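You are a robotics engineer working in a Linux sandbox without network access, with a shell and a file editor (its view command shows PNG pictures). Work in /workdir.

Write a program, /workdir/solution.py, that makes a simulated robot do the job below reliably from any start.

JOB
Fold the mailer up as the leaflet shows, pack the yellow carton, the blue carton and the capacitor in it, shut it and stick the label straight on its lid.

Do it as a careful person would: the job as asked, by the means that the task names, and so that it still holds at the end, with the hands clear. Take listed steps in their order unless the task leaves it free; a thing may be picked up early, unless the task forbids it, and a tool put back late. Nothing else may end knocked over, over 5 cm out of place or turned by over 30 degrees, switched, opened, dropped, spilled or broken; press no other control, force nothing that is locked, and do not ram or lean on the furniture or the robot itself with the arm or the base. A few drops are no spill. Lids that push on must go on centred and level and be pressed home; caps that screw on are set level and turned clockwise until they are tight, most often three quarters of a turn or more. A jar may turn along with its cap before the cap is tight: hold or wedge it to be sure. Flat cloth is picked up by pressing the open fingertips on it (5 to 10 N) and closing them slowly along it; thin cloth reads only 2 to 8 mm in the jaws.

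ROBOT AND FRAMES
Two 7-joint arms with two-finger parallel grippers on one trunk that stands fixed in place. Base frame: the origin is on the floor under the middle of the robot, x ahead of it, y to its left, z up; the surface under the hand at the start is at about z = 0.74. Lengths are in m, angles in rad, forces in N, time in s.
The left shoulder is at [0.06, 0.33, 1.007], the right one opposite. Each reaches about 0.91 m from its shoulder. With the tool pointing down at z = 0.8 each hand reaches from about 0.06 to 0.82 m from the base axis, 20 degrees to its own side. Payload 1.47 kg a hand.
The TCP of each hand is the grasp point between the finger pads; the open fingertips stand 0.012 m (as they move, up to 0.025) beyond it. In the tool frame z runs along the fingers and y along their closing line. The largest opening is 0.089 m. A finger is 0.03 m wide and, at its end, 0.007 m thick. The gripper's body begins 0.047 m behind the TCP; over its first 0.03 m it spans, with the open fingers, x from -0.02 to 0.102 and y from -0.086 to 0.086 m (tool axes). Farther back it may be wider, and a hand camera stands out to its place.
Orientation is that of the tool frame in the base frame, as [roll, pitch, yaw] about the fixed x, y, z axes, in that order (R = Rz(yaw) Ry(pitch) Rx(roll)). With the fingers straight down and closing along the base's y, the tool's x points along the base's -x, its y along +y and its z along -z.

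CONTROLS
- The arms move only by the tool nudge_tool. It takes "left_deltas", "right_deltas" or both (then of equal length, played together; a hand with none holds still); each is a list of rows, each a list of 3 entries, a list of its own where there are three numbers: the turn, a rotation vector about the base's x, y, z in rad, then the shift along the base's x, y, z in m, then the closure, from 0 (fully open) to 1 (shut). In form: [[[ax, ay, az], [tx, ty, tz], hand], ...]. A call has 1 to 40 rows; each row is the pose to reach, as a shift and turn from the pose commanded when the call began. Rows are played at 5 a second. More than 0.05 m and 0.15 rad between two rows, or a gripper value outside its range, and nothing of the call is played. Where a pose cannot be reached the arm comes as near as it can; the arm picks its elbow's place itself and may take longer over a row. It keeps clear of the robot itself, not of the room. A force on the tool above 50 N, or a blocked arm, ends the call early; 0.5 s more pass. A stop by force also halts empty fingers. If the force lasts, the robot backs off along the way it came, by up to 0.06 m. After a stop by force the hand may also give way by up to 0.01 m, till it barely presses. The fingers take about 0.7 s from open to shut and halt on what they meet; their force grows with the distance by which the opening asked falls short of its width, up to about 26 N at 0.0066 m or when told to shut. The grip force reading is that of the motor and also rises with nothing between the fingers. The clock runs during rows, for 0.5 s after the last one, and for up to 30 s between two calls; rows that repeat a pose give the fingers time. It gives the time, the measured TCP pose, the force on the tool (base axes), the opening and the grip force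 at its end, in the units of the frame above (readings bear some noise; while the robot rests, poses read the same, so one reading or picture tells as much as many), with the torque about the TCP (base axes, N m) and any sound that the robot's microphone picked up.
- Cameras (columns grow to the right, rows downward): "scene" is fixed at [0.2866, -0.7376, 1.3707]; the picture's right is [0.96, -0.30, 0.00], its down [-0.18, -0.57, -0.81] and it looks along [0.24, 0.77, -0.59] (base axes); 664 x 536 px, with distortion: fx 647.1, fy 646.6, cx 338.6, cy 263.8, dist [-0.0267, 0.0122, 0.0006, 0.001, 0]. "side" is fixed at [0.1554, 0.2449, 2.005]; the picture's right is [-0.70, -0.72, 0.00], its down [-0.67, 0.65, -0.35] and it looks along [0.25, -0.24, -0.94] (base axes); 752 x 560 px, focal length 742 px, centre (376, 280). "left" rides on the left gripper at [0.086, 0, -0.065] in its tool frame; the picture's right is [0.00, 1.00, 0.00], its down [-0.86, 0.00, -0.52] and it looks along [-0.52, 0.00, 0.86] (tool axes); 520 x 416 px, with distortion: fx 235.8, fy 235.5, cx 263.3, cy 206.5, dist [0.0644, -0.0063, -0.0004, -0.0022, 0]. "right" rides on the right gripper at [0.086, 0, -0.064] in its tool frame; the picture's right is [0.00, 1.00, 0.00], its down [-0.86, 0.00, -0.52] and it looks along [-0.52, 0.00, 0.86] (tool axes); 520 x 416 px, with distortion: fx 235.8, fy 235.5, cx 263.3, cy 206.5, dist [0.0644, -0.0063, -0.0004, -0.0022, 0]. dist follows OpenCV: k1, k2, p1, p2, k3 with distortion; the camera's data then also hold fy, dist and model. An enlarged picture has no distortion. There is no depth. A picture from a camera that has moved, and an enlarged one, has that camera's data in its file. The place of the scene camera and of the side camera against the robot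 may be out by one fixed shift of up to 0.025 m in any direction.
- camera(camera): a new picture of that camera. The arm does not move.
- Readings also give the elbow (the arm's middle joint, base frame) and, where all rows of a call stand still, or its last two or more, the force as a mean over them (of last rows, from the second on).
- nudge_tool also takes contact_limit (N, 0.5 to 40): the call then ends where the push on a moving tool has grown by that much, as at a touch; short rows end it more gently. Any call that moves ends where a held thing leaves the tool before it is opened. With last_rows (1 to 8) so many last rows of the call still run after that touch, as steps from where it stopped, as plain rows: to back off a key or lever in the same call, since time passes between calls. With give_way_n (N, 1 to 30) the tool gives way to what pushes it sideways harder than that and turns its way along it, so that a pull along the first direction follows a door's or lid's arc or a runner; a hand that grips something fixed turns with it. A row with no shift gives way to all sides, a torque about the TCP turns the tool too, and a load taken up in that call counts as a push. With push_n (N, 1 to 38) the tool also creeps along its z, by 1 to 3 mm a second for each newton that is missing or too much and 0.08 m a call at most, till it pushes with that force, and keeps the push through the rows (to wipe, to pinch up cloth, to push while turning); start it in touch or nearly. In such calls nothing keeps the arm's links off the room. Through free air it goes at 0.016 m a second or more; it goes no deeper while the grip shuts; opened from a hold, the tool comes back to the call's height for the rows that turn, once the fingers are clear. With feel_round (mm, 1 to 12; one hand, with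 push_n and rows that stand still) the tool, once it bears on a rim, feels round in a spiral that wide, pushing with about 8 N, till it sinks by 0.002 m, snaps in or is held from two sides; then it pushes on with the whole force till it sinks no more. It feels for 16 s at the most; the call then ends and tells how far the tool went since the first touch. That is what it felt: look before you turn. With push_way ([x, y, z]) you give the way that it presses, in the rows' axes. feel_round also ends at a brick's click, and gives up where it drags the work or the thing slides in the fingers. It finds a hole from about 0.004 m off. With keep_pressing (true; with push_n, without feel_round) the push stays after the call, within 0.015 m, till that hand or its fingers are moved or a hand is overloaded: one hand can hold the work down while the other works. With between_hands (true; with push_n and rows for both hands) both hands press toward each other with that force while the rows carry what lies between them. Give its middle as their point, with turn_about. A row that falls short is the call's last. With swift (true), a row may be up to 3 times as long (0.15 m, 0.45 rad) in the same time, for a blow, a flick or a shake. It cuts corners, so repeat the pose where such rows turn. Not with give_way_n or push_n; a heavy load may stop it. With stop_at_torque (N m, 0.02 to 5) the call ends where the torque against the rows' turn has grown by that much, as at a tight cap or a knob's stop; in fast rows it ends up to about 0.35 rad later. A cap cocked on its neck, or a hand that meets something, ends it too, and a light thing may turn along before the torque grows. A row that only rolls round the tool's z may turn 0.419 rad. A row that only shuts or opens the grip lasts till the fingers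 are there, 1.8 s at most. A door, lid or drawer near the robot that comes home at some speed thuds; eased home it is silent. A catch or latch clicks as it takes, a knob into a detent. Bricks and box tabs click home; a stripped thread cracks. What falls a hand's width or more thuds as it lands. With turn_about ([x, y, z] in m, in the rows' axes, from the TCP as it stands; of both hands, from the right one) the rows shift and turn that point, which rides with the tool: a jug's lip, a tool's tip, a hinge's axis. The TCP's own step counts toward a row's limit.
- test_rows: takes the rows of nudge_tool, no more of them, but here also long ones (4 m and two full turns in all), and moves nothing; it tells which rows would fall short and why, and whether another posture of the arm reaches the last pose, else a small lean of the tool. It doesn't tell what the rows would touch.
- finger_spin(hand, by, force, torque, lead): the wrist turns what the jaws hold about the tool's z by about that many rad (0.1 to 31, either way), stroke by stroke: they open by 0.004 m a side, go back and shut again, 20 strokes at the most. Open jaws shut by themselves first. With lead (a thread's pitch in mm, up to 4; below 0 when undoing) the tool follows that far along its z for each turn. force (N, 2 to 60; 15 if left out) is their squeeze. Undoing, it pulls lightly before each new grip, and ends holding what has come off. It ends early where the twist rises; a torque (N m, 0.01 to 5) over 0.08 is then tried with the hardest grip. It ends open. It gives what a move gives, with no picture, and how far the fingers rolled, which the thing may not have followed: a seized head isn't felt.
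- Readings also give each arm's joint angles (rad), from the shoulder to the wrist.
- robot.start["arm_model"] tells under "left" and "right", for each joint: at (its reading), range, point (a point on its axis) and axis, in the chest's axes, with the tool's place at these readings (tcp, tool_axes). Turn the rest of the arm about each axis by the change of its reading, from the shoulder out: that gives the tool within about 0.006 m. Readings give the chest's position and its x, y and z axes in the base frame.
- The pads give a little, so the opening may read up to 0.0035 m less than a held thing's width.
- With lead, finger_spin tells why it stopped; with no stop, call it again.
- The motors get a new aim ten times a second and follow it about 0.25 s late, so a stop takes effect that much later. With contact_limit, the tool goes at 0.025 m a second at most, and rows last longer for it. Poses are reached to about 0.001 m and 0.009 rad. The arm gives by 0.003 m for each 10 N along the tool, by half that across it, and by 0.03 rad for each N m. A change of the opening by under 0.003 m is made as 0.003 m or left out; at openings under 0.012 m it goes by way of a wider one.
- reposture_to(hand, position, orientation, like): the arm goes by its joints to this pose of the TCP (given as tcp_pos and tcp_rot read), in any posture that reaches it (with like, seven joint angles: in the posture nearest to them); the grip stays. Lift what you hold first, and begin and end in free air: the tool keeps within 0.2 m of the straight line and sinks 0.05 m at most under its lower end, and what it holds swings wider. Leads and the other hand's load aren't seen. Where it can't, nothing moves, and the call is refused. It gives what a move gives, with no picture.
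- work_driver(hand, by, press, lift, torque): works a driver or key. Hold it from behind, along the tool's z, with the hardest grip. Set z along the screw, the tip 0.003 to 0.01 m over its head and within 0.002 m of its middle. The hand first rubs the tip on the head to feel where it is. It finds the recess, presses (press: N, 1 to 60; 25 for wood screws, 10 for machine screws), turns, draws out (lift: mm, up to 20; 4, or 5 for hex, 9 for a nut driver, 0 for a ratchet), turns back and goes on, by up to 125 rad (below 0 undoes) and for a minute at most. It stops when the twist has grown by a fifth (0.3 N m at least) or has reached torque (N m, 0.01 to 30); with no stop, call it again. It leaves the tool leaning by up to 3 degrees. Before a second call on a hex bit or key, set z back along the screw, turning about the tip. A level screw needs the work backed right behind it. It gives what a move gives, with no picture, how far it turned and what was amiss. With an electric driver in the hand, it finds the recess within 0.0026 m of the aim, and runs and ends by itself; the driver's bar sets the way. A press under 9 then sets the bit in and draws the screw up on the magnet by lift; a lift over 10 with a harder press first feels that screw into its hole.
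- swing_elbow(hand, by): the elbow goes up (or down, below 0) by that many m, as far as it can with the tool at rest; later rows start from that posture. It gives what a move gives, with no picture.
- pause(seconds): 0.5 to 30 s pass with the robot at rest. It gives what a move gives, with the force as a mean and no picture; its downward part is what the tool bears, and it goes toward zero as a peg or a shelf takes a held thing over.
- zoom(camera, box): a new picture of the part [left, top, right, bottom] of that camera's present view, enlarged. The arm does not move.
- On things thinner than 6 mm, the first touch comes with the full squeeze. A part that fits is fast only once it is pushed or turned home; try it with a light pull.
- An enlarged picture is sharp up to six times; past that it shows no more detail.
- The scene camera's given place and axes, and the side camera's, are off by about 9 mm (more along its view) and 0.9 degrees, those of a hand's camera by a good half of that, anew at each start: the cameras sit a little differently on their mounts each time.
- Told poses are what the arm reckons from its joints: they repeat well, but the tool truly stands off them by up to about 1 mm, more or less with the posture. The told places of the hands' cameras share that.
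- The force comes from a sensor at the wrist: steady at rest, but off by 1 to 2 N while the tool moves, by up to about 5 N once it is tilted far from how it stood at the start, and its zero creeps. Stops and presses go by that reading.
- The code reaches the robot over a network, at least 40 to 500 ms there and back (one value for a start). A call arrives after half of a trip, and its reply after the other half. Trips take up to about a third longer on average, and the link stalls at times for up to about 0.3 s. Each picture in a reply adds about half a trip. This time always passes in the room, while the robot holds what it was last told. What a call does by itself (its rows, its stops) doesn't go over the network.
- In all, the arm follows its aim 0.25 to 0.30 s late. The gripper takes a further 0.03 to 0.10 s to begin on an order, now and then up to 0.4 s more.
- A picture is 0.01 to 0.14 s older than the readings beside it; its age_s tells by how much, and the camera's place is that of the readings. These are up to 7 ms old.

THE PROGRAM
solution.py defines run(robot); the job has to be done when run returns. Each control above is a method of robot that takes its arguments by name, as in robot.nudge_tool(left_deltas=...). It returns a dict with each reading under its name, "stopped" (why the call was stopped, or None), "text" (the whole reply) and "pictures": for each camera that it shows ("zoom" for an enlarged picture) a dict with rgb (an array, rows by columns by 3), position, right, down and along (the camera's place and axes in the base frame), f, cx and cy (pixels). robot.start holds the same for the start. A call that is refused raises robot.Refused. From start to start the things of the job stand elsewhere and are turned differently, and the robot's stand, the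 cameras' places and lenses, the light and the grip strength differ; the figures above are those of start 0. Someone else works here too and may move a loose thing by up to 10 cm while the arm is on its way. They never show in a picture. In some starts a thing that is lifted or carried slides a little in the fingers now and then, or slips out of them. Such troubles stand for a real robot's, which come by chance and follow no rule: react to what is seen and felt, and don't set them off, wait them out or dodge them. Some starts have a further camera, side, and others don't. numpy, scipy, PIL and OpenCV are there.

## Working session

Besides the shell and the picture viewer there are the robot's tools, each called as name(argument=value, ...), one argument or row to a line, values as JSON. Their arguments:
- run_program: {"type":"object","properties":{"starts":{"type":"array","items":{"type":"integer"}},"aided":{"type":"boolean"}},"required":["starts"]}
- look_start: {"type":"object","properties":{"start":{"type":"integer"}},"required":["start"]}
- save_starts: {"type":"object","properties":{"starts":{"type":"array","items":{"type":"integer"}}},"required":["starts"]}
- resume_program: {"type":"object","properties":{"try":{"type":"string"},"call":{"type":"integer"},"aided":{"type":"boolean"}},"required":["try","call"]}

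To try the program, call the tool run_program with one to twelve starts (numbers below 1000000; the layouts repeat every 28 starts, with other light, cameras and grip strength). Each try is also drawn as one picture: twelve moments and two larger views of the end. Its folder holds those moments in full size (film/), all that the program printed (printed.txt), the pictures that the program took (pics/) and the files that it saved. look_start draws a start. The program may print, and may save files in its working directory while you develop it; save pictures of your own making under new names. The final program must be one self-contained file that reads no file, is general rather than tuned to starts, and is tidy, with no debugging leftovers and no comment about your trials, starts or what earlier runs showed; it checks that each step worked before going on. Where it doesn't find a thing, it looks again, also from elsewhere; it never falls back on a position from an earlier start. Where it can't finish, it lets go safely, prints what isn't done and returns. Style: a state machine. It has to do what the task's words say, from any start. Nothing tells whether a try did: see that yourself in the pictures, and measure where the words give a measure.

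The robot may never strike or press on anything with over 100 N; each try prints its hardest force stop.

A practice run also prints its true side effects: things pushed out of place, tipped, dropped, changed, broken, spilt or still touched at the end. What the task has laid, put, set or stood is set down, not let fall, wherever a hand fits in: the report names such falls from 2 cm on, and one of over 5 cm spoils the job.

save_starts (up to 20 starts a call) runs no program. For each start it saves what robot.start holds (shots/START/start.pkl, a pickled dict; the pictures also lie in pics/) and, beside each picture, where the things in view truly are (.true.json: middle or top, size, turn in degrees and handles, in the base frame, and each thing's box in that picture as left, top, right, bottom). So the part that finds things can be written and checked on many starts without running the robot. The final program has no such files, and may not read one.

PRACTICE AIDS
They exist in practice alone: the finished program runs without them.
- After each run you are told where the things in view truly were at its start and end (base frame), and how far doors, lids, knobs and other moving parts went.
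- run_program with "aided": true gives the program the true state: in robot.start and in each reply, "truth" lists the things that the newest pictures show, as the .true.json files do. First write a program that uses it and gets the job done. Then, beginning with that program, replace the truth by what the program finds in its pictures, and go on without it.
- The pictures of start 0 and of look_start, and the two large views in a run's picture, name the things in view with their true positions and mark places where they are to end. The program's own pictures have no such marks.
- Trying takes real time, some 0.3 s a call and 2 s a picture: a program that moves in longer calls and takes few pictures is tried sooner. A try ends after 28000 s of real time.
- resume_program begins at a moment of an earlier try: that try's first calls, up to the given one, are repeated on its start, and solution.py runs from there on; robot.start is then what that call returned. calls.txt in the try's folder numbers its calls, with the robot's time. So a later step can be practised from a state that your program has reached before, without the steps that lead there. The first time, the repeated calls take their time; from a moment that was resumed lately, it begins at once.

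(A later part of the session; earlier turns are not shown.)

```bash
cd /workdir && sed -n 286,316p dev/job.py; cat dev/model.py dev/plan.py
```

```text
        s, frame, pose = SIDES[hand], self.mailer.frame, self.arms.aim[hand]
        if not packable:
            self.set_aside(name, hand, cells_of([rectangle(360, 260, 0, 30)], frame_values(frame)), frame.world((s * 250, 0, 0)))
            raise Setback(f'the {name} has to be taken anew')
        lean, height, width = np.linalg.norm(pose.lean), pose.at[2] - TABLE_Z, self.arms.gap(hand)

        def carry(u, v, z, gap=pose.gap):
            return frame.pose((u, v, height + z), FACING[hand], (0, -lean), gap)

        u, v = np.clip(goal, -23, 23), 0.7 * lean - 10
        beside = carry(s * 235, -20, 27)
        origin = frame.local(pose.at)
        detour = [pose.but(at=carry(s * 235, origin[1], 27).at)] * bool(origin[1] > 0 and s * origin[0] < 235)
        self.put_down(name, hand, [pose.moved(UP * 27), *detour, pose.but(at=beside.at), beside, carry(s * 165, v, 27),
                                   carry(s * 150, v, 80), carry(u, v, 80), carry(u, v, CARD + 0.5)])
        if u != goal:
            way = np.sign(goal)
            start, end = u - way * (width / 2 + 15), goal - way * (width / 2 + 6.5)
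            push = [frame.pose((a, v - 2, z), FACING[hand], (0, -6 - max(v, 0))) for a, z in
                    ((start, 45), (start, 14), (end, 14), (end - 5 * way, 15), (end - 5 * way, 45))]
            self.arms.move({hand: push[:2]}, step=15)
            self.arms.move({hand: push[2:]}, step=8)
        item = Item(Frame(*frame.world((goal, v, 0))[:2], self.items[name].frame.yaw, TABLE_Z + CARD), self.items[name].size)
        self.arms.move({hand: self.arms.aim[hand].moved(UP * 60 + self.along(0, -15, 0))})
        self.rise(hand)
        self.view_from({hand: self.eyes.aimed(hand, frame.world((goal / 2, -10, 10)), self.along(0, -6, 0)[:2], 330,
                                              OUTWARD[hand] + frame.yaw, FULL_GAP)})
        self.items[name], fit = fit_item([self.eyes.shoot(hand, item.solids(), 150)], name, item, 6)
        corners = np.abs(frame.local(self.items[name].solids()[0]))
        check(fit.support > 0.25 and corners[:, 0].max() < 72 and corners[:, 1].max() < 46, f'the {name} does not lie in its place')



# ---------------------------------------------------------------- the mailer
# Its frame: u along the base's long side, v from the front wall to the lid, z up.
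CARD = 3.0
HALF_U, HALF_V, WALL = 85.8, 51.6, 59.0
EAR_U, WING_U, LID, TUCK = 82.4, 74.7, 99.8, 52.6


def both_halves(half):
    return half + [(-u, v) for u, v in reversed(half)]


def make_panels():
    """name: (parent, a point of the crease, the way the panel lies from it, its flat outline)"""
    ear = [(82.4, 54.6), (125.6, 54.7), (129.9, 58.9), (129.9, 92.7), (105.3, 107.0), (82.4, 108.5)]
    wing = [(74.7, 112.8), (82.0, 113.9), (92.8, 118.3), (106.6, 129.8), (117.6, 144.2), (124.8, 155.7),
            (125.0, 186.0), (74.7, 204.0)]
    tuck = [(70.1, 210.2), (70.1, 242.6), (67.6, 250.6), (64.1, 256.2), (57.0, 261.0), (49.9, 262.8)]
    panels = {
        'base': (None, (0, 0), (0, 1), both_halves([(85.8, -51.6), (85.8, 51.6)])),
        'front': ('base', (0, -51.6), (0, -1), both_halves([(83.0, -110.6), (83.0, -51.6)])),
        'back': ('base', (0, 51.6), (0, 1), both_halves([(83.0, 51.6), (83.0, 110.4)])),
        'lid': ('back', (0, 110.4), (0, 1), both_halves([(75.3, 110.4), (75.3, 210.2)])),
        'tuck': ('lid', (0, 210.2), (0, 1), both_halves(tuck))}
    for side, s in SIDES.items():
        for name, parent, u, outline in (
                ('front ear', 'front', EAR_U, [(a, -b) for a, b in ear]),
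                ('back ear', 'back', EAR_U, ear),
                ('wing', 'lid', WING_U, wing),
                ('outer', 'base', HALF_U, [(85.8, -53.1), (144.9, -53.1), (144.9, 53.1), (85.8, 53.1)]),
                ('top', side + ' outer', 144.9, [(144.9, -49.1), (151.4, -48.8), (151.4, 48.8), (144.9, 49.1)]),
                ('inner', side + ' top', 151.4, [(151.4, -48.8), (208.9, -46.0), (208.9, 46.0), (151.4, 48.8)])):
            panels[f'{side} {name}'] = (parent, (s * u, 0), (s, 0), [(s * a, b) for a, b in outline])
    return panels


def prism(outline, height):
    return np.array([(u, v, z) for z in (0.0, height) for u, v in outline])


def rectangle(length, width, u=0.0, v=0.0):
    return [(u + a * length / 2, v + b * width / 2) for a, b in ((1, 1), (-1, 1), (-1, -1), (1, -1))]


PANELS = make_panels()
SLABS = {name: prism(panel[3], CARD) for name, panel in PANELS.items()}


def panel_placements(angles):
    """For each panel, the turn and shift that take its points from the flat blank to these folds."""
    placed = {'base': (np.eye(3), np.zeros(3))}
    for name, (parent, crease, way, _) in PANELS.items():
        if parent:
            crease = np.array([*crease, CARD / 2])
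            fold = turn(angles.get(name, 0.0) * np.array([way[1], -way[0], 0.0]))
            axes, shift = placed[parent]
            placed[name] = axes @ fold, shift + axes @ (crease - fold @ crease)
    return placed


class Mailer:
    """Where the mailer lies and how far each of its creases is folded."""

    def __init__(self, frame, angles=()):
        self.frame = frame
        self.angles = {name: 0.0 for name in PANELS if name != 'base'}
        self.angles.update(angles)

    def folded(self, changes):
        return Mailer(self.frame, {**self.angles, **changes})

    def place(self, panel, flat):
        """A point of the flat blank, in the mailer's frame as it is folded now."""
        axes, shift = panel_placements(self.angles)[panel]
        return np.asarray(flat, float) @ axes.T + shift

    def inward(self, panel):
        """The way a panel moves when it is folded further."""
        return panel_placements(self.angles)[panel][0][:, 2]

    def springy(self):
        """The creases of the front, the back and their flaps, once these have left the table."""
        raised = []
        for name, (parent, *_) in PANELS.items():
            if parent in raised or name in ('front', 'back') and self.angles[name] > 8:
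                raised.append(name)
        return raised

    def solids(self):
        return [self.frame.world(SLABS[name] @ axes.T + shift)
                for name, (axes, shift) in panel_placements(self.angles).items()]


# ---------------------------------------------------------------- the other things
ITEMS = {'yellow carton': (58.0, 36.0, 18.0), 'blue carton': (40.0, 40.0, 17.0), 'capacitor': (47.0, 30.0, 19.0)}
LABEL, LABEL_HEIGHT = rectangle(50.0, 68.0), 75.5
FEEDER = rectangle(120.0, 118.0, 0.0, 48.0)
PACK_LEAN = 10.0


class Item:
    """A cuboid; its size is the extent along its frame's axes."""

    def __init__(self, frame, size):
        self.frame, self.size = frame, size

    def solids(self):
        return [self.frame.world(prism(rectangle(*self.size[:2]), self.size[2]))]


# ---------------------------------------------------------------- room on the table
MIDDLE = np.array([0.0, 45.0, 0.0])
BLANK = [panel[3] for panel in PANELS.values()]
# Where the hands pass below the top of an item, and below the top of the feeder, while they fold.
LOW_WORK = [rectangle(560, 80), rectangle(70, 70, -100, 225)]
HIGH_WORK = [rectangle(680, 170, 0, -28), rectangle(520, 60, 0, 80), rectangle(160, 110, -155, 222)]
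# Points of the blank on which a fingertip can drag it.
HANDLES = np.array([(s * u, v, CARD) for s in (-1, 1) for u, v in
                    ((182, 20), (182, -20), (104, -78), (104, 78), (98, 168), (35, 238), (50, -85))])


def probe_points(outlines):
    """Points along the border of these outlines and, more thinly, inside them."""
    mask = cv2.morphologyEx(stamp(outlines, 0, 400), cv2.MORPH_CLOSE, disc(3))
    border = max(cv2.findContours(mask, cv2.RETR_EXTERNAL, cv2.CHAIN_APPROX_NONE)[0], key=len)[::7, 0, ::-1]
    inside = 18 * np.argwhere(cv2.erode(mask, disc(6))[::18, ::18])
    corners = cv2.convexHull(np.vstack(outlines).astype(np.float32))[:, 0]
    return np.vstack([(np.vstack([border, inside]) - len(mask) // 2) * CELL, corners])


def spread(places, points):
    """Points of the mailer's frame on the table, for an array of places (x, y, yaw)."""
    c, s = cos(places[..., 2:]), sin(places[..., 2:])
    u, v = np.asarray(points, float)[:, :2].T
    return np.stack([places[..., :1] + c * u - s * v, places[..., 1:2] + s * u + c * v], axis=-1)


def cells_of(outlines, places):
    """The cells of the table's grid that these outlines cover at any of these places."""
    return paint([(points - GRID[0, 0])[:, ::-1] / CELL for outline in outlines
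                  for points in spread(np.reshape(places, (-1, 3)), outline)], GRID.shape[:2]) > 0


def distance_to(cells):
    return np.minimum(cv2.distanceTransform((~cells).astype(np.uint8), cv2.DIST_L2, 5), 500) * CELL


def lookup(field, points):
    index = np.clip(np.round((points[..., :2] - GRID[0, 0]) / CELL).astype(int), 0, np.array(field.shape) - 1)
    return field[index[..., 0], index[..., 1]]


def lack(value, wanted):
    return np.maximum(wanted - value, 0)


def footprint(items):
    cells = np.zeros(GRID.shape[:2], bool)
    for item in items:
        cells |= cells_of([rectangle(*item.size[:2])], frame_values(item.frame))
    return cells


def drag_lean(hand, points):
    """How far a dragging hand leans toward its shoulder: far out for reach, close by not at all, to keep the wrist bent."""
    return np.clip((np.linalg.norm((points - shoulder(hand))[..., :2], axis=-1) - 440) / 9, -6, 22)


class Table:
    """What is known of the free room on the table."""

    def __init__(self, edge, clutter, label):
        self.edge = edge
        feeder = cells_of([FEEDER, LABEL], frame_values(label.frame))
        clutter = clutter & (GRID[..., 0] > edge + 20) & (distance_to(feeder) > 45)
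        _, parts, stats, _ = cv2.connectedComponentsWithStats(clutter.astype(np.uint8))
        self.room = distance_to(clutter & (stats[parts, cv2.CC_STAT_AREA] > 250) | feeder)

    def work_place(self, mailer, items):
        """Where to fold: facing the robot, on the table, within reach and with room for the hands."""
        places = np.stack(np.meshgrid(np.arange(self.edge + 60, 640, 8), np.arange(-150, 300, 10),
                                      np.arange(-130, -39, 4)), axis=-1).reshape(-1, 3).astype(float)
        x, y, yaw = places.T
        cost = np.abs(yaw + 90 - 1.2 * np.degrees(np.arctan2(y, x))) * 1.2 + 0.1 * np.abs(y)
        cost += 0.6 * lack(x, 490) + 0.1 * lack(490, x) + 0.03 * np.hypot(*(places[:, :2] - mailer.frame.origin[:2]).T)
        room = lookup(self.room, spread(places, probe_points(BLANK + HIGH_WORK)))
        cost += 3 * lack(room.min(1), 16) + 50 * (room == 0).sum(1)
        cost += 3 * lack(spread(places, [(-86, -52), (86, -52), (165, -20)])[..., 0].min(1), self.edge + 20)
        for hand, point, lean in (('left', (-75, 226), (-45, -5)), ('right', (30, 85), (20, 0))):
            tip = np.c_[spread(places, [point])[:, 0], np.full(len(x), TABLE_Z + 15)]
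            pointing = Pose(UP, 0, lean).axes[:, 2]
            pointing = np.c_[spread(places * [0, 0, 1], [pointing])[:, 0], np.full(len(x), pointing[2])]
            cost += 3 * overreach(hand, tip, pointing)
        taken = distance_to(stamp(BLANK + LOW_WORK, 0, 400) > 0)
        for item in items:
            way = item.frame.origin[:2] - places[:, :2]
            local = np.c_[way[:, 0] * cos(yaw) + way[:, 1] * sin(yaw), way[:, 1] * cos(yaw) - way[:, 0] * sin(yaw)]
            cost += 5 * (lookup(taken, local + 400 + GRID[0, 0]) < 50)
        return Frame(*places[cost.argmin()])

    def route(self, start, goal, items):
        """Places through which to drag the blank: to some spot, round on that spot, and on to the goal."""
        first, last = (np.r_[frame.world(MIDDLE)[:2], frame.yaw] for frame in (start, goal))
        spots = np.vstack([(first[:2] + last[:2]) / 2, GRID[::4, ::4].reshape(-1, 2)])
        spots = spots[(spots[:, 0] > self.edge + 90) & (spots[:, 0] < 700) & (lookup(self.room, spots) > 150)]
        outline, share = probe_points(BLANK) - MIDDLE[:2], np.linspace(0, 1, 7)[1:, None]
        item_room = distance_to(footprint(items))
        allowed = min(14, lookup(self.room, spread(first, outline)).min())
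        best = np.inf, None
        short = wrap(last[2] - first[2])
        for swing in [short] + [short - 360 * np.sign(short)] * int(abs(short) > 120):
            for early, late in ((0.5, 0.5), (0.0, 1.0)):
                a, b = (np.c_[spots, np.full(len(spots), first[2] + k * swing)][:, None] for k in (early, late))
                end = np.r_[last[:2], first[2] + swing]
                turning = np.linspace(0, 1, 2 + int(abs(swing) * (late - early) / 6))[1:, None]
                ways = np.concatenate([first + (a - first) * share, a + (b - a) * turning, b + (end - b) * share], axis=1)
                points = spread(ways, outline)
                cost = 0.5 * abs(swing) + 10 * late + 0.2 * (np.linalg.norm(spots - first[:2], axis=1)
                                                             + np.linalg.norm(spots - last[:2], axis=1))
                cost += 4 * lack(lookup(self.room, points), allowed).max(2).sum(1) + 50 * (lookup(self.room, points) == 0).sum((1, 2))
                cost += 0.03 * lack(points[..., 0], self.edge - 30).max(2).sum(1)
                cost += 0.3 * lack(lookup(item_room, points), 15).max(2).sum(1)
                if cost.min() < best[0]:
                    best = cost.min(), np.vstack([first, ways[cost.argmin()]])
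        way = best[1]
        length = np.r_[0, np.cumsum(np.linalg.norm(np.diff(way, axis=0) * [1, 1, 3], axis=1) + 1e-6)]
        way = np.array([np.interp(np.linspace(0, length[-1], 2 + int(length[-1] / 10)), length, w) for w in way.T]).T
        return np.c_[spread(way, [-MIDDLE])[:, 0], way[:, 2]]

    def stroke(self, route):
        """Poses of both hands that drag the blank along as much of its route as one hold allows."""
        points = spread(route, HANDLES)
        points = np.dstack([points, np.full(points.shape[:2], TABLE_Z + CARD)])
        usable = {}
        for hand, s in SIDES.items():
            way, lean = heading(hand, points), drag_lean(hand, points)
            pointing = np.dstack([cos(way) * sin(lean), sin(way) * sin(lean), -cos(lean)])
            camera = points[..., :2] + 90 * np.dstack([cos(way - s * 105), sin(way - s * 105)])
            usable[hand] = ((points[..., 0] > self.edge + 12) & (overreach(hand, points, pointing) == 0)
                            & (lookup(self.room, points - 75 * pointing) > 62)
                            & (lookup(self.room, points) > 25) & (lookup(self.room, camera) > 25))
        apart = points[:, :, None] - points[:, None]
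        good = usable['left'][:, :, None] & usable['right'][:, None] & (apart[..., 1] > 150)
        steps = np.cumprod(good, axis=0).sum(0)
        pair = np.unravel_index(np.argmax(steps + np.linalg.norm(apart[0], axis=-1) / 150 * (steps > 1)), steps.shape)
        if steps[pair] < 2:
            raise Setback('the hands find no hold by which to drag the blank')
        stroke = {}
        for hand, k in zip(HANDS, pair):
            track = points[:steps[pair], k]
            way, lean = heading(hand, track.mean(0)), drag_lean(hand, track)
            stroke[hand] = [Pose(p, way - 90 * SIDES[hand], (-a * cos(way), -a * sin(way))) for p, a in zip(track, lean)]
        return stroke

    def parking_place(self, hand, taken, others, near):
        """A free spot for an item, easy to reach and close to `near`."""
        spots = np.dstack([GRID, np.full(GRID.shape[:2], TABLE_Z + 8)])
        cost = np.linalg.norm(GRID - near[:2], axis=2) + 30 * lack(distance_to(taken), 58)
        cost += 20 * lack(self.room, 62) + 20 * lack(GRID[..., 0], self.edge + 45)
        cost += 15 * lack(distance_to(footprint(others)), 62) + 10 * overreach(hand, spots + (spots - shoulder(hand)) * [0.04, 0.04, 0], -UP)
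        return spots[np.unravel_index(cost.argmin(), cost.shape)]

    def grasp(self, hand, item, others, tall, for_packing):
        """The cost and pose of the best grasp of an item, and whether it can go into the mailer like that."""
        options, item_room, tall_room = [], distance_to(footprint(others)), distance_to(tall)
        for quarter in range(4):
            width = item.size[1 - quarter % 2]
            middle = heading(hand, item.frame.origin)
            spin = middle + wrap(item.frame.yaw + 90 * quarter - middle)
            for lean in (PACK_LEAN, 20, 0, -20, -38, 35):
                pose = Pose(item.frame.world((0, 0, 5 + 15 * abs(sin(lean)))), spin,
                            lean * np.array([cos(spin), sin(spin)]), width + 16)
                fingers = pose.at + np.array([(x, y * (width / 2 + 14), 0) for x in (-10, 10) for y in (-1, 1)]) @ pose.axes.T
                body, camera = (pose.at + pose.axes @ p for p in ((0, 0, -100), (86, 0, -95)))
                packable = width <= min(item.size[:2]) + 1 and lean in (PACK_LEAN, 20)
                cost = 0.1 * abs(lean - PACK_LEAN) + 0.02 * abs(spin - middle) + 3 * lack(168, abs(spin - middle))
                cost += 0.1 * width + 0.03 * np.linalg.norm(pose.at - shoulder(hand))
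                cost += 3 * overreach(hand, pose.at, pose.axes[:, 2]) + 4 * lack(lookup(item_room, fingers).min(), 12)
                cost += 3 * lack(lookup(self.room, fingers).min(), 20) + 3 * lack(lookup(tall_room, body), 80)
                cost += 3 * lack(lookup(tall_room, camera), 35) + 2 * lack(lookup(self.room, camera), 25) * (lean > 20)
                options.append((cost + 25 * (for_packing and not packable), pose, packable))
        return min(options, key=lambda option: option[0])
```

```bash
cd /workdir && cat dev/vision.py
```

```text
# ---------------------------------------------------------------- pictures
CAMERA_SLACK = np.array([5.0, 5.0, 8.0, 0.8, 0.8, 0.8])
CELL = 4.0
GRID = np.stack(np.meshgrid(np.arange(100, 1000, CELL), np.arange(-700, 800, CELL), indexing='ij'), axis=-1)
IN_REACH = (np.abs(GRID - [520, 0]) < [370, 620]).all(2)


def hand_solids(pose, own):
    """Boxes round a hand, a little too large; `own` leaves out what lies behind the hand's own camera."""
    half = pose.gap / 2
    boxes = [(-22, 22, half + 18, -25, tip_reach(pose.gap) + 5), (-25, 25, half + 56, -70, -22)]
    if not own:
        boxes += [(-58, 42, half + 56, -160, -50), (30, 106, 22, -100, -52), (-60, 60, 60, -330, -150)]
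    return [pose.tcp + np.array([(x, y, z) for x in (x0, x1) for y in (-w, w) for z in (z0, z1)]) @ pose.axes.T
            for x0, x1, w, z0, z1 in boxes]


def paint(polygons, shape):
    """A mask of the convex hulls of these point sets, given as (column, row)."""
    mask = np.zeros(shape, np.uint8)
    for points in polygons:
        cv2.fillConvexPoly(mask, cv2.convexHull(np.round(np.clip(points, -9e3, 9e3) * 16).astype(np.int32)), 1, shift=4)
    return mask


def sample(image, points, outside=0.0):
    points = np.asarray(points, np.float32)
    return cv2.remap(image, points[..., 0], points[..., 1], cv2.INTER_LINEAR, borderValue=outside)


def disc(radius):
    return cv2.getStructuringElement(cv2.MORPH_ELLIPSE, (2 * int(radius) + 1,) * 2)


def ramp(value, low, high):
    return np.clip((value - low) / (high - low), 0, 1).astype(np.float32)


class View:
    """A picture from a hand's camera, balanced so that the table is grey and of brightness 1."""

    def __init__(self, shot, hand, poses, error):
        self.hand, self.poses = hand, poses
        self.told = 1000 * np.array(shot['position']), np.array([shot[k] for k in ('right', 'down', 'along')]).T
        self.f, self.centre = shot['f'], np.array([shot['cx'], shot['cy']])
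        rgb = cv2.GaussianBlur(shot['rgb'].astype(np.float32), (0, 0), 0.7) + 6
        self.shape = rgb.shape[:2]
        pixels = rgb[::5, ::5].reshape(-1, 3)
        pixels = pixels[pixels[:, 1] > np.median(pixels[:, 1]) / 2]
        hues, grey = np.log(pixels[:, [0, 2]] / pixels[:, 1:2]), np.zeros(2)
        for width in (0.12, 0.09, 0.07, 0.05, 0.04, 0.04):
            weight = np.exp(-np.minimum(((hues - grey) ** 2).sum(1) / width ** 2, 50))
            grey = weight @ hues / weight.sum()
        rgb /= np.exp([grey[0], 0, grey[1]]) * np.median(pixels[weight >= 0.3 * weight.max(), 1])
        self.bright, self.warm = rgb.mean(2), np.log(rgb[..., 0] / rgb[..., 2])
        self.green = np.log(rgb[..., 1] ** 2 / (rgb[..., 0] * rgb[..., 2]))
        self.correct(error)

    def correct(self, error):
        """Take in how the camera sits off its told place, and mask the hands."""
        self.error = error
        hands = [self.project(s) for hand, pose in self.poses.items() for s in hand_solids(pose, hand == self.hand)
                 if self.to_camera(s)[:, 2].max() > 20]
        self.seen = 1 - paint(hands, self.shape).astype(np.float32)

    def to_camera(self, points, error=None):
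        error = self.error if error is None else error
        return ((points - self.told[0]) @ self.told[1] - error[:3]) @ turn(error[3:])

    def project(self, points, error=None):
        p = self.to_camera(points, error)
        return self.centre + self.f * p[..., :2] / np.maximum(p[..., 2:], 10)

    def tint(self, thing):
        """How much each pixel looks like that thing, from 0 to 1."""
        if thing == 'mailer':
            return ramp(self.warm, 0.02, 0.23) * ramp(self.warm, 0.52, 0.42)
        if thing == 'label':
            white = cv2.morphologyEx(self.bright, cv2.MORPH_CLOSE, disc(3))
            return ramp(white, 1.0, 1.45) * ramp(self.warm, 0.25, 0.1)
        if thing == 'capacitor':
            dark = cv2.morphologyEx(self.bright, cv2.MORPH_OPEN, disc(3))
            return ramp(dark, 0.9, 0.5) * ramp(self.warm, -0.35, -0.2) * ramp(self.warm, 0.22, 0.1)
        mask = ramp(self.warm, 0.28, 0.55) if thing == 'yellow carton' else ramp(self.warm, -0.1, -0.5)
        return cv2.morphologyEx(mask, cv2.MORPH_CLOSE, disc(2))

    def ground(self, image, height):
        """An image laid on the table's grid at this height, and how well the view sees each cell."""
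        points = np.dstack([GRID, np.full(GRID.shape[:2], TABLE_Z + height)])
        rays, pixels = points - self.told[0], self.project(points)
        steep = (rays[..., 2] ** 2 / (rays ** 2).sum(2)) ** 2
        return sample(image, pixels), (sample(self.seen, pixels) > 0.99) * steep


def mosaic(views, images, height):
    layers = [view.ground(image, height) for view, image in zip(views, images)]
    weight = sum(w for _, w in layers)
    return (sum(image * w for image, w in layers) / np.maximum(weight, 1e-6)).astype(np.float32), weight > 0


def best_match(score, kernel_at, yaws, allowed=True):
    """The place and turn at which a kernel, given for each turn, fits a map of the table best."""
    best = -np.inf, None
    for yaw in yaws:
        match = cv2.filter2D(score, -1, kernel_at(yaw).astype(np.float32), borderType=cv2.BORDER_CONSTANT)
        match = np.where(allowed, match, -9)
        cell = np.unravel_index(match.argmax(), match.shape)
        if match[cell] > best[0]:
            best = match[cell], Frame(*GRID[cell], yaw)
    return best


def stamp(outlines, yaw, radius):
    """A square mask of outlines, turned round its middle, in the cells of the table's grid."""
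    middle = int(radius / CELL)
    return paint([(np.array(o) @ yaw_matrix(yaw)[:2, :2].T)[:, ::-1] / CELL + middle for o in outlines],
                 (2 * middle + 1,) * 2)


def contrast_kernel(outlines, yaw, radius, ring_weight):
    inside = stamp(outlines, yaw, radius)
    ring = cv2.dilate(inside, disc(6)) - cv2.dilate(inside, disc(3))
    return inside / inside.sum() - ring_weight * ring / ring.sum()


class Fit:
    """Fits convex solids to the silhouette that a thing has in some views.

    image_of(values) gives, for each view, the solids' corners in the picture. The values start at
    `start` and are believed to lie within about `slack` of it.
    """

    def __init__(self, thing, views, image_of, start, slack):
        self.views, self.image_of = views, image_of
        self.tints = [view.tint(thing) for view in views]
        self.start, self.slack = np.array(start, float), np.array(slack, float)
        self.values, self.doubt, self.support = self.start.copy(), self.slack.copy(), 0.0

    def scan(self, rounds=2):
        """Search along one value after the other for the best overlap of areas."""
        gains = [cv2.resize((2 * tint - 1) * view.seen, None, fx=0.5, fy=0.5, interpolation=cv2.INTER_AREA)
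                 for view, tint in zip(self.views, self.tints)]

        def overlap(values):
            area = sum(cv2.mean(gain, mask)[0] * cv2.countNonZero(mask)
                       for gain, solids in zip(gains, self.image_of(values))
                       for mask in [paint([s / 2 - 0.25 for s in solids], gain.shape)])
            return area - 30 * (((values - self.start) / self.slack) ** 2).sum()

        for step in 0.5 ** np.arange(rounds):
            for k in np.argsort(-self.slack):
                trials = np.tile(self.values, (13, 1))
                trials[:, k] += np.linspace(-3, 3, 13) * step * self.slack[k]
                self.values = max(trials, key=overlap)
        return self

    @staticmethod
    def rim(view, tint, solids, search):
        """Points on the model's silhouette, and how far outside each the picture's own edge lies."""
        corners, mask = np.vstack(solids), paint(solids, view.shape).astype(np.float32)
        offsets = np.cumsum([0] + [len(s) for s in solids])
        hulls = [cv2.convexHull(s.astype(np.float32), returnPoints=False)[:, 0] + k for s, k in zip(solids, offsets)]
        i, j = np.concatenate(hulls), np.concatenate([np.roll(hull, -1) for hull in hulls])
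        along = corners[j] - corners[i]
        length = np.linalg.norm(along, axis=1)
        count = np.minimum(length // 4, 200).astype(int)
        edge = np.repeat(np.arange(len(i)), count)
        share = (np.arange(len(edge)) - np.repeat(np.cumsum(count) - count, count) + 0.5) / count[edge]
        normal = along[edge, ::-1] * [1, -1] / length[edge, None]
        point = corners[i[edge]] + along[edge] * share[:, None]
        if not len(edge):
            return i[edge], j[edge], share, normal, point, share, share > 0
        steps = np.arange(-search - 4, search + 4.1, 0.5)
        line = point[:, None] + normal[:, None] * steps[:, None]
        free = sample(mask, point[:, None] + normal[:, None] * np.array([[2.0], [4.0], [7.0]])).max(1) < 0.3
        free &= sample(view.seen, line[:, np.abs(steps) <= 5]).min(1) > 0.99
        profile = cv2.GaussianBlur(sample(tint, line), (11, 1), 1.6)
        drop = (profile[:, :-6] - profile[:, 6:])[:, 4:-4]
        peak = np.argmax((drop * (1 - 0.3 * (steps[7:-7] / search) ** 2))[:, 1:-1], axis=1) + 1
        a, b, c = (drop[np.arange(len(peak)), peak + k] for k in (-1, 0, 1))
        offset = steps[7:-7][peak] + np.clip(0.25 * (a - c) / np.minimum(a - 2 * b + c, -1e-6), -0.5, 0.5)
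        return tuple(x[free] for x in (i[edge], j[edge], share, normal, point, offset, b > 0.25))

    def refine(self, searches=(12, 8, 5, 3, 3)):
        """Gauss-Newton steps on the distances between the model's edges and the picture's."""
        for search in searches:
            now = self.image_of(self.values)
            nudged = [self.image_of(self.values + 0.05 * step) for step in np.eye(len(self.values))]
            rows, offsets, totals = [], [], []
            for k, (view, tint) in enumerate(zip(self.views, self.tints)):
                i, j, share, normal, _, offset, found = self.rim(view, tint, now[k], search)
                rate = (np.array([np.vstack(n[k]) for n in nudged]) - np.vstack(now[k])) / 0.05
                rate = rate[:, i] * (1 - share[:, None]) + rate[:, j] * share[:, None]
                rows.append((rate * normal).sum(2).T[found])
                offsets.append(offset[found])
                totals.append(max(len(found), 30))
            cuts = np.cumsum([len(o) for o in offsets[:-1]], dtype=int)
            rows, offsets = np.vstack(rows), np.concatenate(offsets)
            step, prior = np.zeros(len(self.values)), np.diag(self.slack ** -2)
            for width in search * np.array([1.0, 0.5, 0.3, 0.3]):
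                weight = 0.5 / (1 + ((offsets - rows @ step) / width) ** 2) ** 2
                spread = np.linalg.inv((rows.T * weight) @ rows + prior)
                step = spread @ (rows.T @ (weight * offsets) + prior @ (self.start - self.values))
            self.values, self.doubt = self.values + step, np.sqrt(np.diag(spread))
        close = np.split(np.abs(offsets - rows @ step) < 2, cuts)
        self.support = min(part.sum() / total for part, total in zip(close, totals))
        return self


def frame_values(frame):
    return [frame.origin[0], frame.origin[1], frame.yaw]


def fit_mailer(views, mailer, slack, creases=()):
    """The mailer as the views show it. `slack` is for its place and turn; `creases` gives one for each fold."""
    creases = dict(creases)

    def shape(values):
        return Mailer(Frame(*values[:3]), {**mailer.angles, **dict(zip(creases, values[3:]))})

    def image_of(values):
        solids = shape(values).solids()
        cuts = np.cumsum([len(s) for s in solids[:-1]])
        return [np.split(view.project(np.vstack(solids)), cuts) for view in views]

    fit = Fit('mailer', views, image_of, frame_values(mailer.frame) + [mailer.angles[name] for name in creases],
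              [slack, slack, slack / 2, *creases.values()]).scan().refine()
    return shape(fit.values), fit


def fit_item(views, name, item, slack):
    def shape(values):
        return Item(Frame(*values, item.frame.origin[2]), item.size)

    fit = Fit(name, views, lambda values: [[view.project(shape(values).solids()[0])] for view in views],
              frame_values(item.frame), [slack, slack, 2 * slack]).scan(3).refine()
    return shape(fit.values), fit


def calibrate(views, mailer):
    """How the hands' cameras sit off their told places, found from views of the flat blank."""
    def image_of(values):
        solids = Mailer(Frame(*values[:3])).solids()
        cuts = np.cumsum([len(s) for s in solids[:-1]])
        errors = dict(zip(HANDS, values[3:].reshape(2, 6)))
        return [np.split(view.project(np.vstack(solids), errors[view.hand]), cuts) for view in views]

    fit = Fit('mailer', views, image_of, frame_values(mailer.frame) + [0] * 12, [10, 10, 5, *CAMERA_SLACK, *CAMERA_SLACK])
    fit.refine((16, 12, 8, 5, 3, 3))
    return Mailer(Frame(*fit.values[:3])), dict(zip(HANDS, fit.values[3:].reshape(2, 6))), fit


def find_blank(views):
    card, _ = mosaic(views, [view.tint('mailer') for view in views], CARD)
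    outlines = [panel[3] for panel in PANELS.values()]
    score, frame = best_match(card, lambda yaw: contrast_kernel(outlines, yaw, 300, 1.0), range(-180, 180, 6))
    return score, Mailer(frame)


def find_item(views, name, allowed):
    size = ITEMS[name]
    tint, _ = mosaic(views, [view.tint(name) for view in views], 0.6 * size[2])
    score, frame = best_match(tint, lambda yaw: contrast_kernel([rectangle(*size[:2])], yaw, 64, 2.0),
                              range(0, 180, 15), allowed)
    return score, Item(frame, size)


def find_label(views):
    """The label is a white patch that sticks out over the front of the dark feeder."""
    bright, known = mosaic(views, [view.bright for view in views], LABEL_HEIGHT)

    def kernel(yaw):
        label = stamp([LABEL], yaw, 140)
        feeder = stamp([FEEDER], yaw, 140) * (1 - cv2.dilate(label, disc(2)))
        return label / label.sum() - feeder / feeder.sum()

    score, frame = best_match(np.where(known, np.clip(bright, 0.6, 1.5) - 1, 0).astype(np.float32), kernel, range(-180, 180, 8))
    return score, Item(Frame(*frame_values(frame), TABLE_Z + LABEL_HEIGHT), (50.0, 68.0, 0.0))


def find_table_edge(views, nearest_thing):
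    """The table's near edge: the long straight step in brightness or colour across the robot's front."""
    steps = []
    for view in views:
        layers = [view.ground(image, 0.0) for image in (np.log(view.bright), 2 * view.warm)]
        seen = cv2.erode((layers[0][1] > 0).astype(np.uint8), disc(2)) > 0
        seen &= np.abs(GRID[..., 1]) < 450
        step = sum(np.abs(np.gradient(cv2.blur(image, (5, 1)), axis=0)) for image, _ in layers)
        steps.append([np.percentile(row[ok], 35) if ok.sum() > 100 else 0.0 for row, ok in zip(step, seen)])
    strength = np.max(steps, axis=0) * (GRID[:, 0, 0] < nearest_thing)
    if strength.max() < 0.03:
        return GRID[np.nonzero(strength)[0].min(), 0, 0]
    return GRID[np.nonzero(strength > 0.3 * strength.max())[0].max(), 0, 0] - CELL


def find_clutter(views, things):
    """Cells of the table that no view shows to be bare, or to be covered by one of these solids only."""
    bare = np.zeros(GRID.shape[:2], bool)
    for view in views:
        level = cv2.GaussianBlur(np.log(view.bright), (0, 0), 0.8)
        slope = np.hypot(*np.gradient(level))
        hue = cv2.GaussianBlur(np.dstack([view.warm, view.green]), (0, 0), 1.5)
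        odd = (slope > 0.03) | (np.linalg.norm(hue, axis=2) > 0.12) | (view.bright < 0.5)
        known = cv2.dilate(paint([view.project(solid) for solid in things], view.shape), disc(5))
        odd, weight = view.ground((odd & (known == 0) & (view.seen > 0)).astype(np.float32), 0.0)
        odd = cv2.morphologyEx((odd > 0.5).astype(np.uint8), cv2.MORPH_CLOSE, disc(7))
        bare |= (odd == 0) & (weight > 0.08)
    return ~bare


class Eyes:
    """Takes pictures with the hands' cameras."""

    def __init__(self, robot, arms):
        self.robot, self.arms = robot, arms
        self.errors = {hand: np.zeros(6) for hand in HANDS}
        self.mounts = {}
        for hand in HANDS:
            shot, pose = robot.camera(camera=hand)['pictures'][hand], arms.measured(hand)
            self.mounts[hand] = ((1000 * np.array(shot['position']) - pose.tcp) @ pose.axes,
                                 pose.axes.T @ np.array([shot[k] for k in ('right', 'down', 'along')]).T,
                                 shot['f'], np.array([shot['cx'], shot['cy']]), np.array(shot['rgb'].shape[1::-1]))

    def aimed(self, hand, target, tilt, distance, spin, gap=0.0):
        """The pose in which the camera looks at a target, past the fingers, from `tilt` off the vertical."""
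        place, axes = self.mounts[hand][:2]
        ray = unit(axes[:, 2] - 0.2 * axes[:, 1])
        lean = np.asarray(tilt) + np.degrees(np.arcsin(ray[0])) * np.array([cos(spin), sin(spin)])
        return Pose(target, spin, lean, gap, place + distance * ray - UP * tip_reach(gap)).about((0, 0, 0))

    def shoot(self, hand, solids=None, margin=30.0):
        """A picture, enlarged to show these solids with a margin round them."""
        place, axes, f, centre, size = self.mounts[hand]
        poses = {h: self.arms.measured(h) for h in HANDS}
        low, high = np.zeros(2), size
        if solids is not None:
            points = ((np.vstack(solids) - poses[hand].tcp) @ poses[hand].axes - place) @ axes
            depth = np.maximum(points[:, 2:], 50)
            pixels, border = centre + f * points[:, :2] / depth, f * margin / depth
            low = np.clip((pixels - border).min(0), 0, size - 90)
            high = np.clip((pixels + border).max(0), low + 90, size)
        shot = self.robot.zoom(camera=hand, box=[int(x) for x in (*low, *high)])['pictures']['zoom']
        return View(shot, hand, poses, self.errors[hand])
```

```bash
cd /workdir && cat dev/harness.py dev/build.py dev/l.sh; nproc; free -g
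```

```text
# ================================================================ development harness (not part of the final program)
import pickle, time, os, sys, traceback
from PIL import Image
LOG = open('log.txt', 'w')
def fmt(x):
    if isinstance(x, np.ndarray): return '[' + ','.join('%.1f' % v for v in x.ravel()).replace('.0', '') + ']'
    return '%.2f' % x if isinstance(x, (float, np.floating)) else str(x)
def log(*a): print(*map(fmt, a), file=LOG, flush=True)
_print = print
def print(*a, **k):
    if k: return _print(*a, **k)
    log('!!', *a); _print(*[str(x)[:110] for x in a])
NAMES = {'front wall': 'front', 'back wall': 'back', 'tuck flap': 'tuck', 'outer wall': 'outer', 'wall top': 'top', 'inner wall': 'inner', 'lid wing': 'wing'}
def true_name(n):
    n = n[7:]
    for k, v in NAMES.items(): n = n.replace(k, v)
    return n
def short(n): return n.replace('left ', 'L').replace('right ', 'R').replace('front ear', 'fe').replace('back ear', 'be').replace('front', 'F').replace('back', 'B').replace('outer', 'out').replace('inner', 'in').replace('wing', 'w')
class Proxy:
    def __init__(s, robot): s._r = robot; s.calls = 0; s.T = {}; s.fresh = {}; s.time = 0; s.shots = []; s.take(robot.start)
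    def take(s, z):
        s.time = z.get('time', s.time); s.fresh = {t['name']: t for t in z.get('truth', [])}; s.T.update(s.fresh)
    def __getattr__(s, k):
        f = getattr(s._r, k)
        if k in ('start', 'Refused'): return f
        def g(**kw):
            s.calls += 1; z = f(**kw); s.take(z); return z
        return g
G = {}
def true_frame(n):
    t = G['r'].T.get(n)
    return t and Frame(1000 * t['centre'][0], 1000 * t['centre'][1], t['yaw'])
def true_angles(T): return {true_name(n): t['now'] for n, t in T.items() if 'now' in t}
def off(F, n, m=360):
    t = true_frame(n)
    return np.r_[t.local(F.origin)[:2], (F.yaw - t.yaw + m / 2) % m - m / 2] if t else ''
def dump(tag, obj):
    G['n'] = G.get('n', 0) + 1
    pickle.dump(obj, open('d%04d_%s.pkl' % (G['r'].calls, tag), 'wb'))
_shoot = Eyes.shoot
def shoot(self, hand, solids=None, margin=30.0):
    r = G['r']; zoom = r._r.zoom; got = {}
    v = _shoot(self, hand, solids, margin)
    return v
_init = View.__init__
def vinit(self, shot, hand, poses, error):
    self.raw = ({k: shot[k] for k in ('position', 'right', 'down', 'along', 'f', 'cx', 'cy')}, cv2.imencode('.jpg', shot['rgb'], [1, 97])[1], hand, {h: vars(p) for h, p in poses.items()})
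    _init(self, shot, hand, poses, error)
View.__init__ = vinit
def raw(views): return [(*v.raw, v.error) for v in views]
_fm = fit_mailer
def fit_mailer(views, mailer, slack, creases=()):
    t0 = time.process_time(); seen, fit = _fm(views, mailer, slack, creases); T = G['r'].T; A = true_angles(T)
    dump('mailer', dict(views=raw(views), frame=frame_values(mailer.frame), angles=mailer.angles, slack=slack, creases=creases, T=T))
    show = [n for n in creases if creases[n] > 5 or abs(seen.angles[n] - A.get(n, seen.angles[n])) > 5]
    log('  look', G['r'].calls, ''.join(v.hand[0] for v in views), 'sup', fit.support, 'err', off(seen.frame, 'mailer'), *['%s=%.0f/%.0f' % (short(n), seen.angles[n], A.get(n, np.nan)) for n in show], 'moved', np.r_[mailer.frame.local(seen.frame.origin)[:2], wrap(seen.frame.yaw - mailer.frame.yaw)])
    return seen, fit
_fi = fit_item
def fit_item(views, name, item, slack):
    seen, fit = _fi(views, name, item, slack)
    dump('item', dict(views=raw(views), name=name, frame=frame_values(item.frame) + [item.frame.origin[2]], size=item.size, slack=slack, T=G['r'].T))
    log('  item', G['r'].calls, name[:4], 'sup', fit.support, 'err', off(seen.frame, name, 90 if name[0] == 'b' else 180))
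    return seen, fit
_cal = calibrate
def calibrate(views, mailer):
    b, E, fit = _cal(views, mailer); dump('survey', dict(views=raw(views), T=G['r'].T)); log('  cal sup', fit.support, 'err', off(b.frame, 'mailer'), *E.values())
    return b, E, fit
_att = Arms.attempt
def attempt(self, paths, *a, **k):
    out = _att(self, paths, *a, **k); r = self.reply; job = G['job']
    F = job.mailer.frame if job.mailer else job.place
    notes = [l[:170] for l in r['text'].split('\n') if 'heard' in l]
    where = [f.name for f in traceback.extract_stack() if f.name not in ('attempt', 'move', 'run', 'enter', 'enter2', '<module>', 'travel', '<lambda>')][-1]
    line = [G['r'].calls, 't%.0f' % r['time'], where]
    for h in HANDS:
        if h in paths or h in self.bearing:
            line += [h[0], F.local(self.measured(h).about(self.aim[h].point).at), self.force(h) @ F.axes, 'g%.1f' % self.gap(h)]
    A = true_angles(G['r'].fresh); last = G.setdefault('A', {})
    ch = {n: v for n, v in A.items() if abs(v - last.get(n, 0)) >= 2}; last.update(ch)
    line += ['|'] + ['%s=%.0f' % (short(n), v) for n, v in ch.items()]
    if 'mailer' in G['r'].fresh:
        e = -off(F, 'mailer')
        if np.abs(e).max() > 1.5: line += ['M', e]
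    bad = out[0] or any('short' in n for n in notes)
    log('  *' if bad else '  .', *line, (out[0] or '').replace('out of reach, approached as far as the arm can','').replace('; the commanded pose is now the measured one','')[:150], *notes)
    return out
Arms.attempt = attempt
def pack_state(job):
    P = lambda p: vars(p)
    FV = lambda f: [*frame_values(f), f.origin[2]]
    return dict(aim={h: P(p) for h, p in job.arms.aim.items()}, bearing=job.arms.bearing, reply={k: v for k, v in job.arms.reply.items() if k != 'pictures'},
                eyes=(job.eyes.errors, job.eyes.mounts), place=FV(job.place), mailer=job.mailer and (FV(job.mailer.frame), job.mailer.angles), table=job.table and vars(job.table),
                label=job.label and (FV(job.label.frame), job.label.size), items={n: (FV(i.frame), i.size) for n, i in job.items.items()}, hold=job.hold, calls=G['r'].calls, T=G['r'].T,
                extra={k: v for k, v in vars(job).items() if isinstance(v, (bool, int, float, str, set, list))})
def unpack_state(S, robot):
    job = Job.__new__(Job); job.robot = robot; job.working = (); job.unsure = False; vars(job).update(S['extra'])
    a = job.arms = Arms.__new__(Arms); a.robot = robot; a.reply = S['reply']; a.bearing = S['bearing']; a.clicks = 0; a.aim = {h: Pose(**p) for h, p in S['aim'].items()}
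    e = job.eyes = Eyes.__new__(Eyes); e.robot = robot; e.arms = a; e.errors, e.mounts = S['eyes']
    job.place = Frame(*S['place']); job.mailer = S['mailer'] and Mailer(Frame(*S['mailer'][0]), S['mailer'][1]); job.hold = S['hold']
    job.table = None
    if S['table']: job.table = Table.__new__(Table); vars(job.table).update(S['table'])
    job.label = S['label'] and Item(Frame(*S['label'][0]), S['label'][1]); job.items = {n: Item(Frame(*f), z) for n, (f, z) in S['items'].items()}
    robot.calls = S['calls']; robot.T = {**S['T'], **robot.T}
    return job
class Halt(BaseException): pass
_enter = Job.enter
def enter2(self, state):
    pickle.dump(pack_state(self), open('state_%s_%d.pkl' % (state.replace(' ', '_'), G['r'].calls), 'wb'))
    log('==', state, 'call', G['r'].calls, 't%.0f' % G['r'].time, 'real%.0f' % (time.time() - G['t0']), *(['place', np.array(frame_values(self.place)), 'edge', self.table.edge] if state == 'align' else []))
    if state == STOP: raise Halt
    _enter(self, state)
Job.enter = enter2
_wd = Job.withdraw
def withdraw(self):
    G['fails'] = G.get('fails', 0) + 1
    if G['fails'] > MAXFAIL: raise Halt
    _wd(self)
Job.withdraw = withdraw
def run(robot):
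    r = G['r'] = Proxy(robot); G['t0'] = time.time()
    job = G['job'] = unpack_state(pickle.loads(RESUME), r) if RESUME else Job(r)
    try: job.run(FIRST)
    except Halt: pass
    except Exception: log(traceback.format_exc()); _print(traceback.format_exc()[-500:])
    log('== end call', r.calls, 't%.0f' % r.time, 'real%.0f' % (time.time() - G['t0']))
#!/usr/bin/env python3
"""build.py [final] [stop=STATE] [fails=N] [resume=path/state_NAME_CALL.pkl] -> solution.py"""
import sys,os,base64,zlib
os.chdir('/workdir'); o=dict(a.split('=',1) if '=' in a else (a,1) for a in sys.argv[1:])
s=''.join(open('dev/%s.py'%f).read() for f in ('motion','model','vision','plan','folds','job'))
if 'final' not in o:
    first,blob='survey','None'
    if 'resume' in o:
        first=o.get('first') or ' '.join(os.path.basename(o['resume'])[:-4].split('_')[1:-1])
        blob='__import__("zlib").decompress(__import__("base64").b64decode(%r))'%base64.b64encode(zlib.compress(open(o['resume'],'rb').read())).decode()
    s+=open('dev/harness.py').read()+'\nSTOP=%r; MAXFAIL=%d; FIRST=%r\nRESUME=%s\n'%(o.get('stop'),int(o.get('fails',0)),first,blob)
    if 'patch' in o: s+=open(o['patch']).read()
open('solution.py','w').write(s); compile(s,'solution.py','exec'); print(len(s.split('\n')),'lines')
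#!/bin/bash
# l.sh [-v] [run-prefix] : logs of the last run_program call (-v: with every move); FROM=regex, TO=regex limit the range
cd /workdir; V='^  \. '; [ "$1" = -v ] && { V='^zzz'; shift; }
E=\$; [ -n "$TO" ] && E="/$TO/"; p=${1:-$(ls runs | tail -1 | cut -d_ -f1)}
for d in runs/$p*; do echo "### $d"; sed -n "/${FROM:-.}/,$E p" $d/log.txt 2>/dev/null | grep -av "$V" | grep -av "${X:-^zzz}" | cut -c1-${W:-230} | tail -n ${N:-200}; done; date +%T
2
               total        used        free      shared  buff/cache   available
Mem:               3           0           3           0           0           3
Swap:              0           0           0
```

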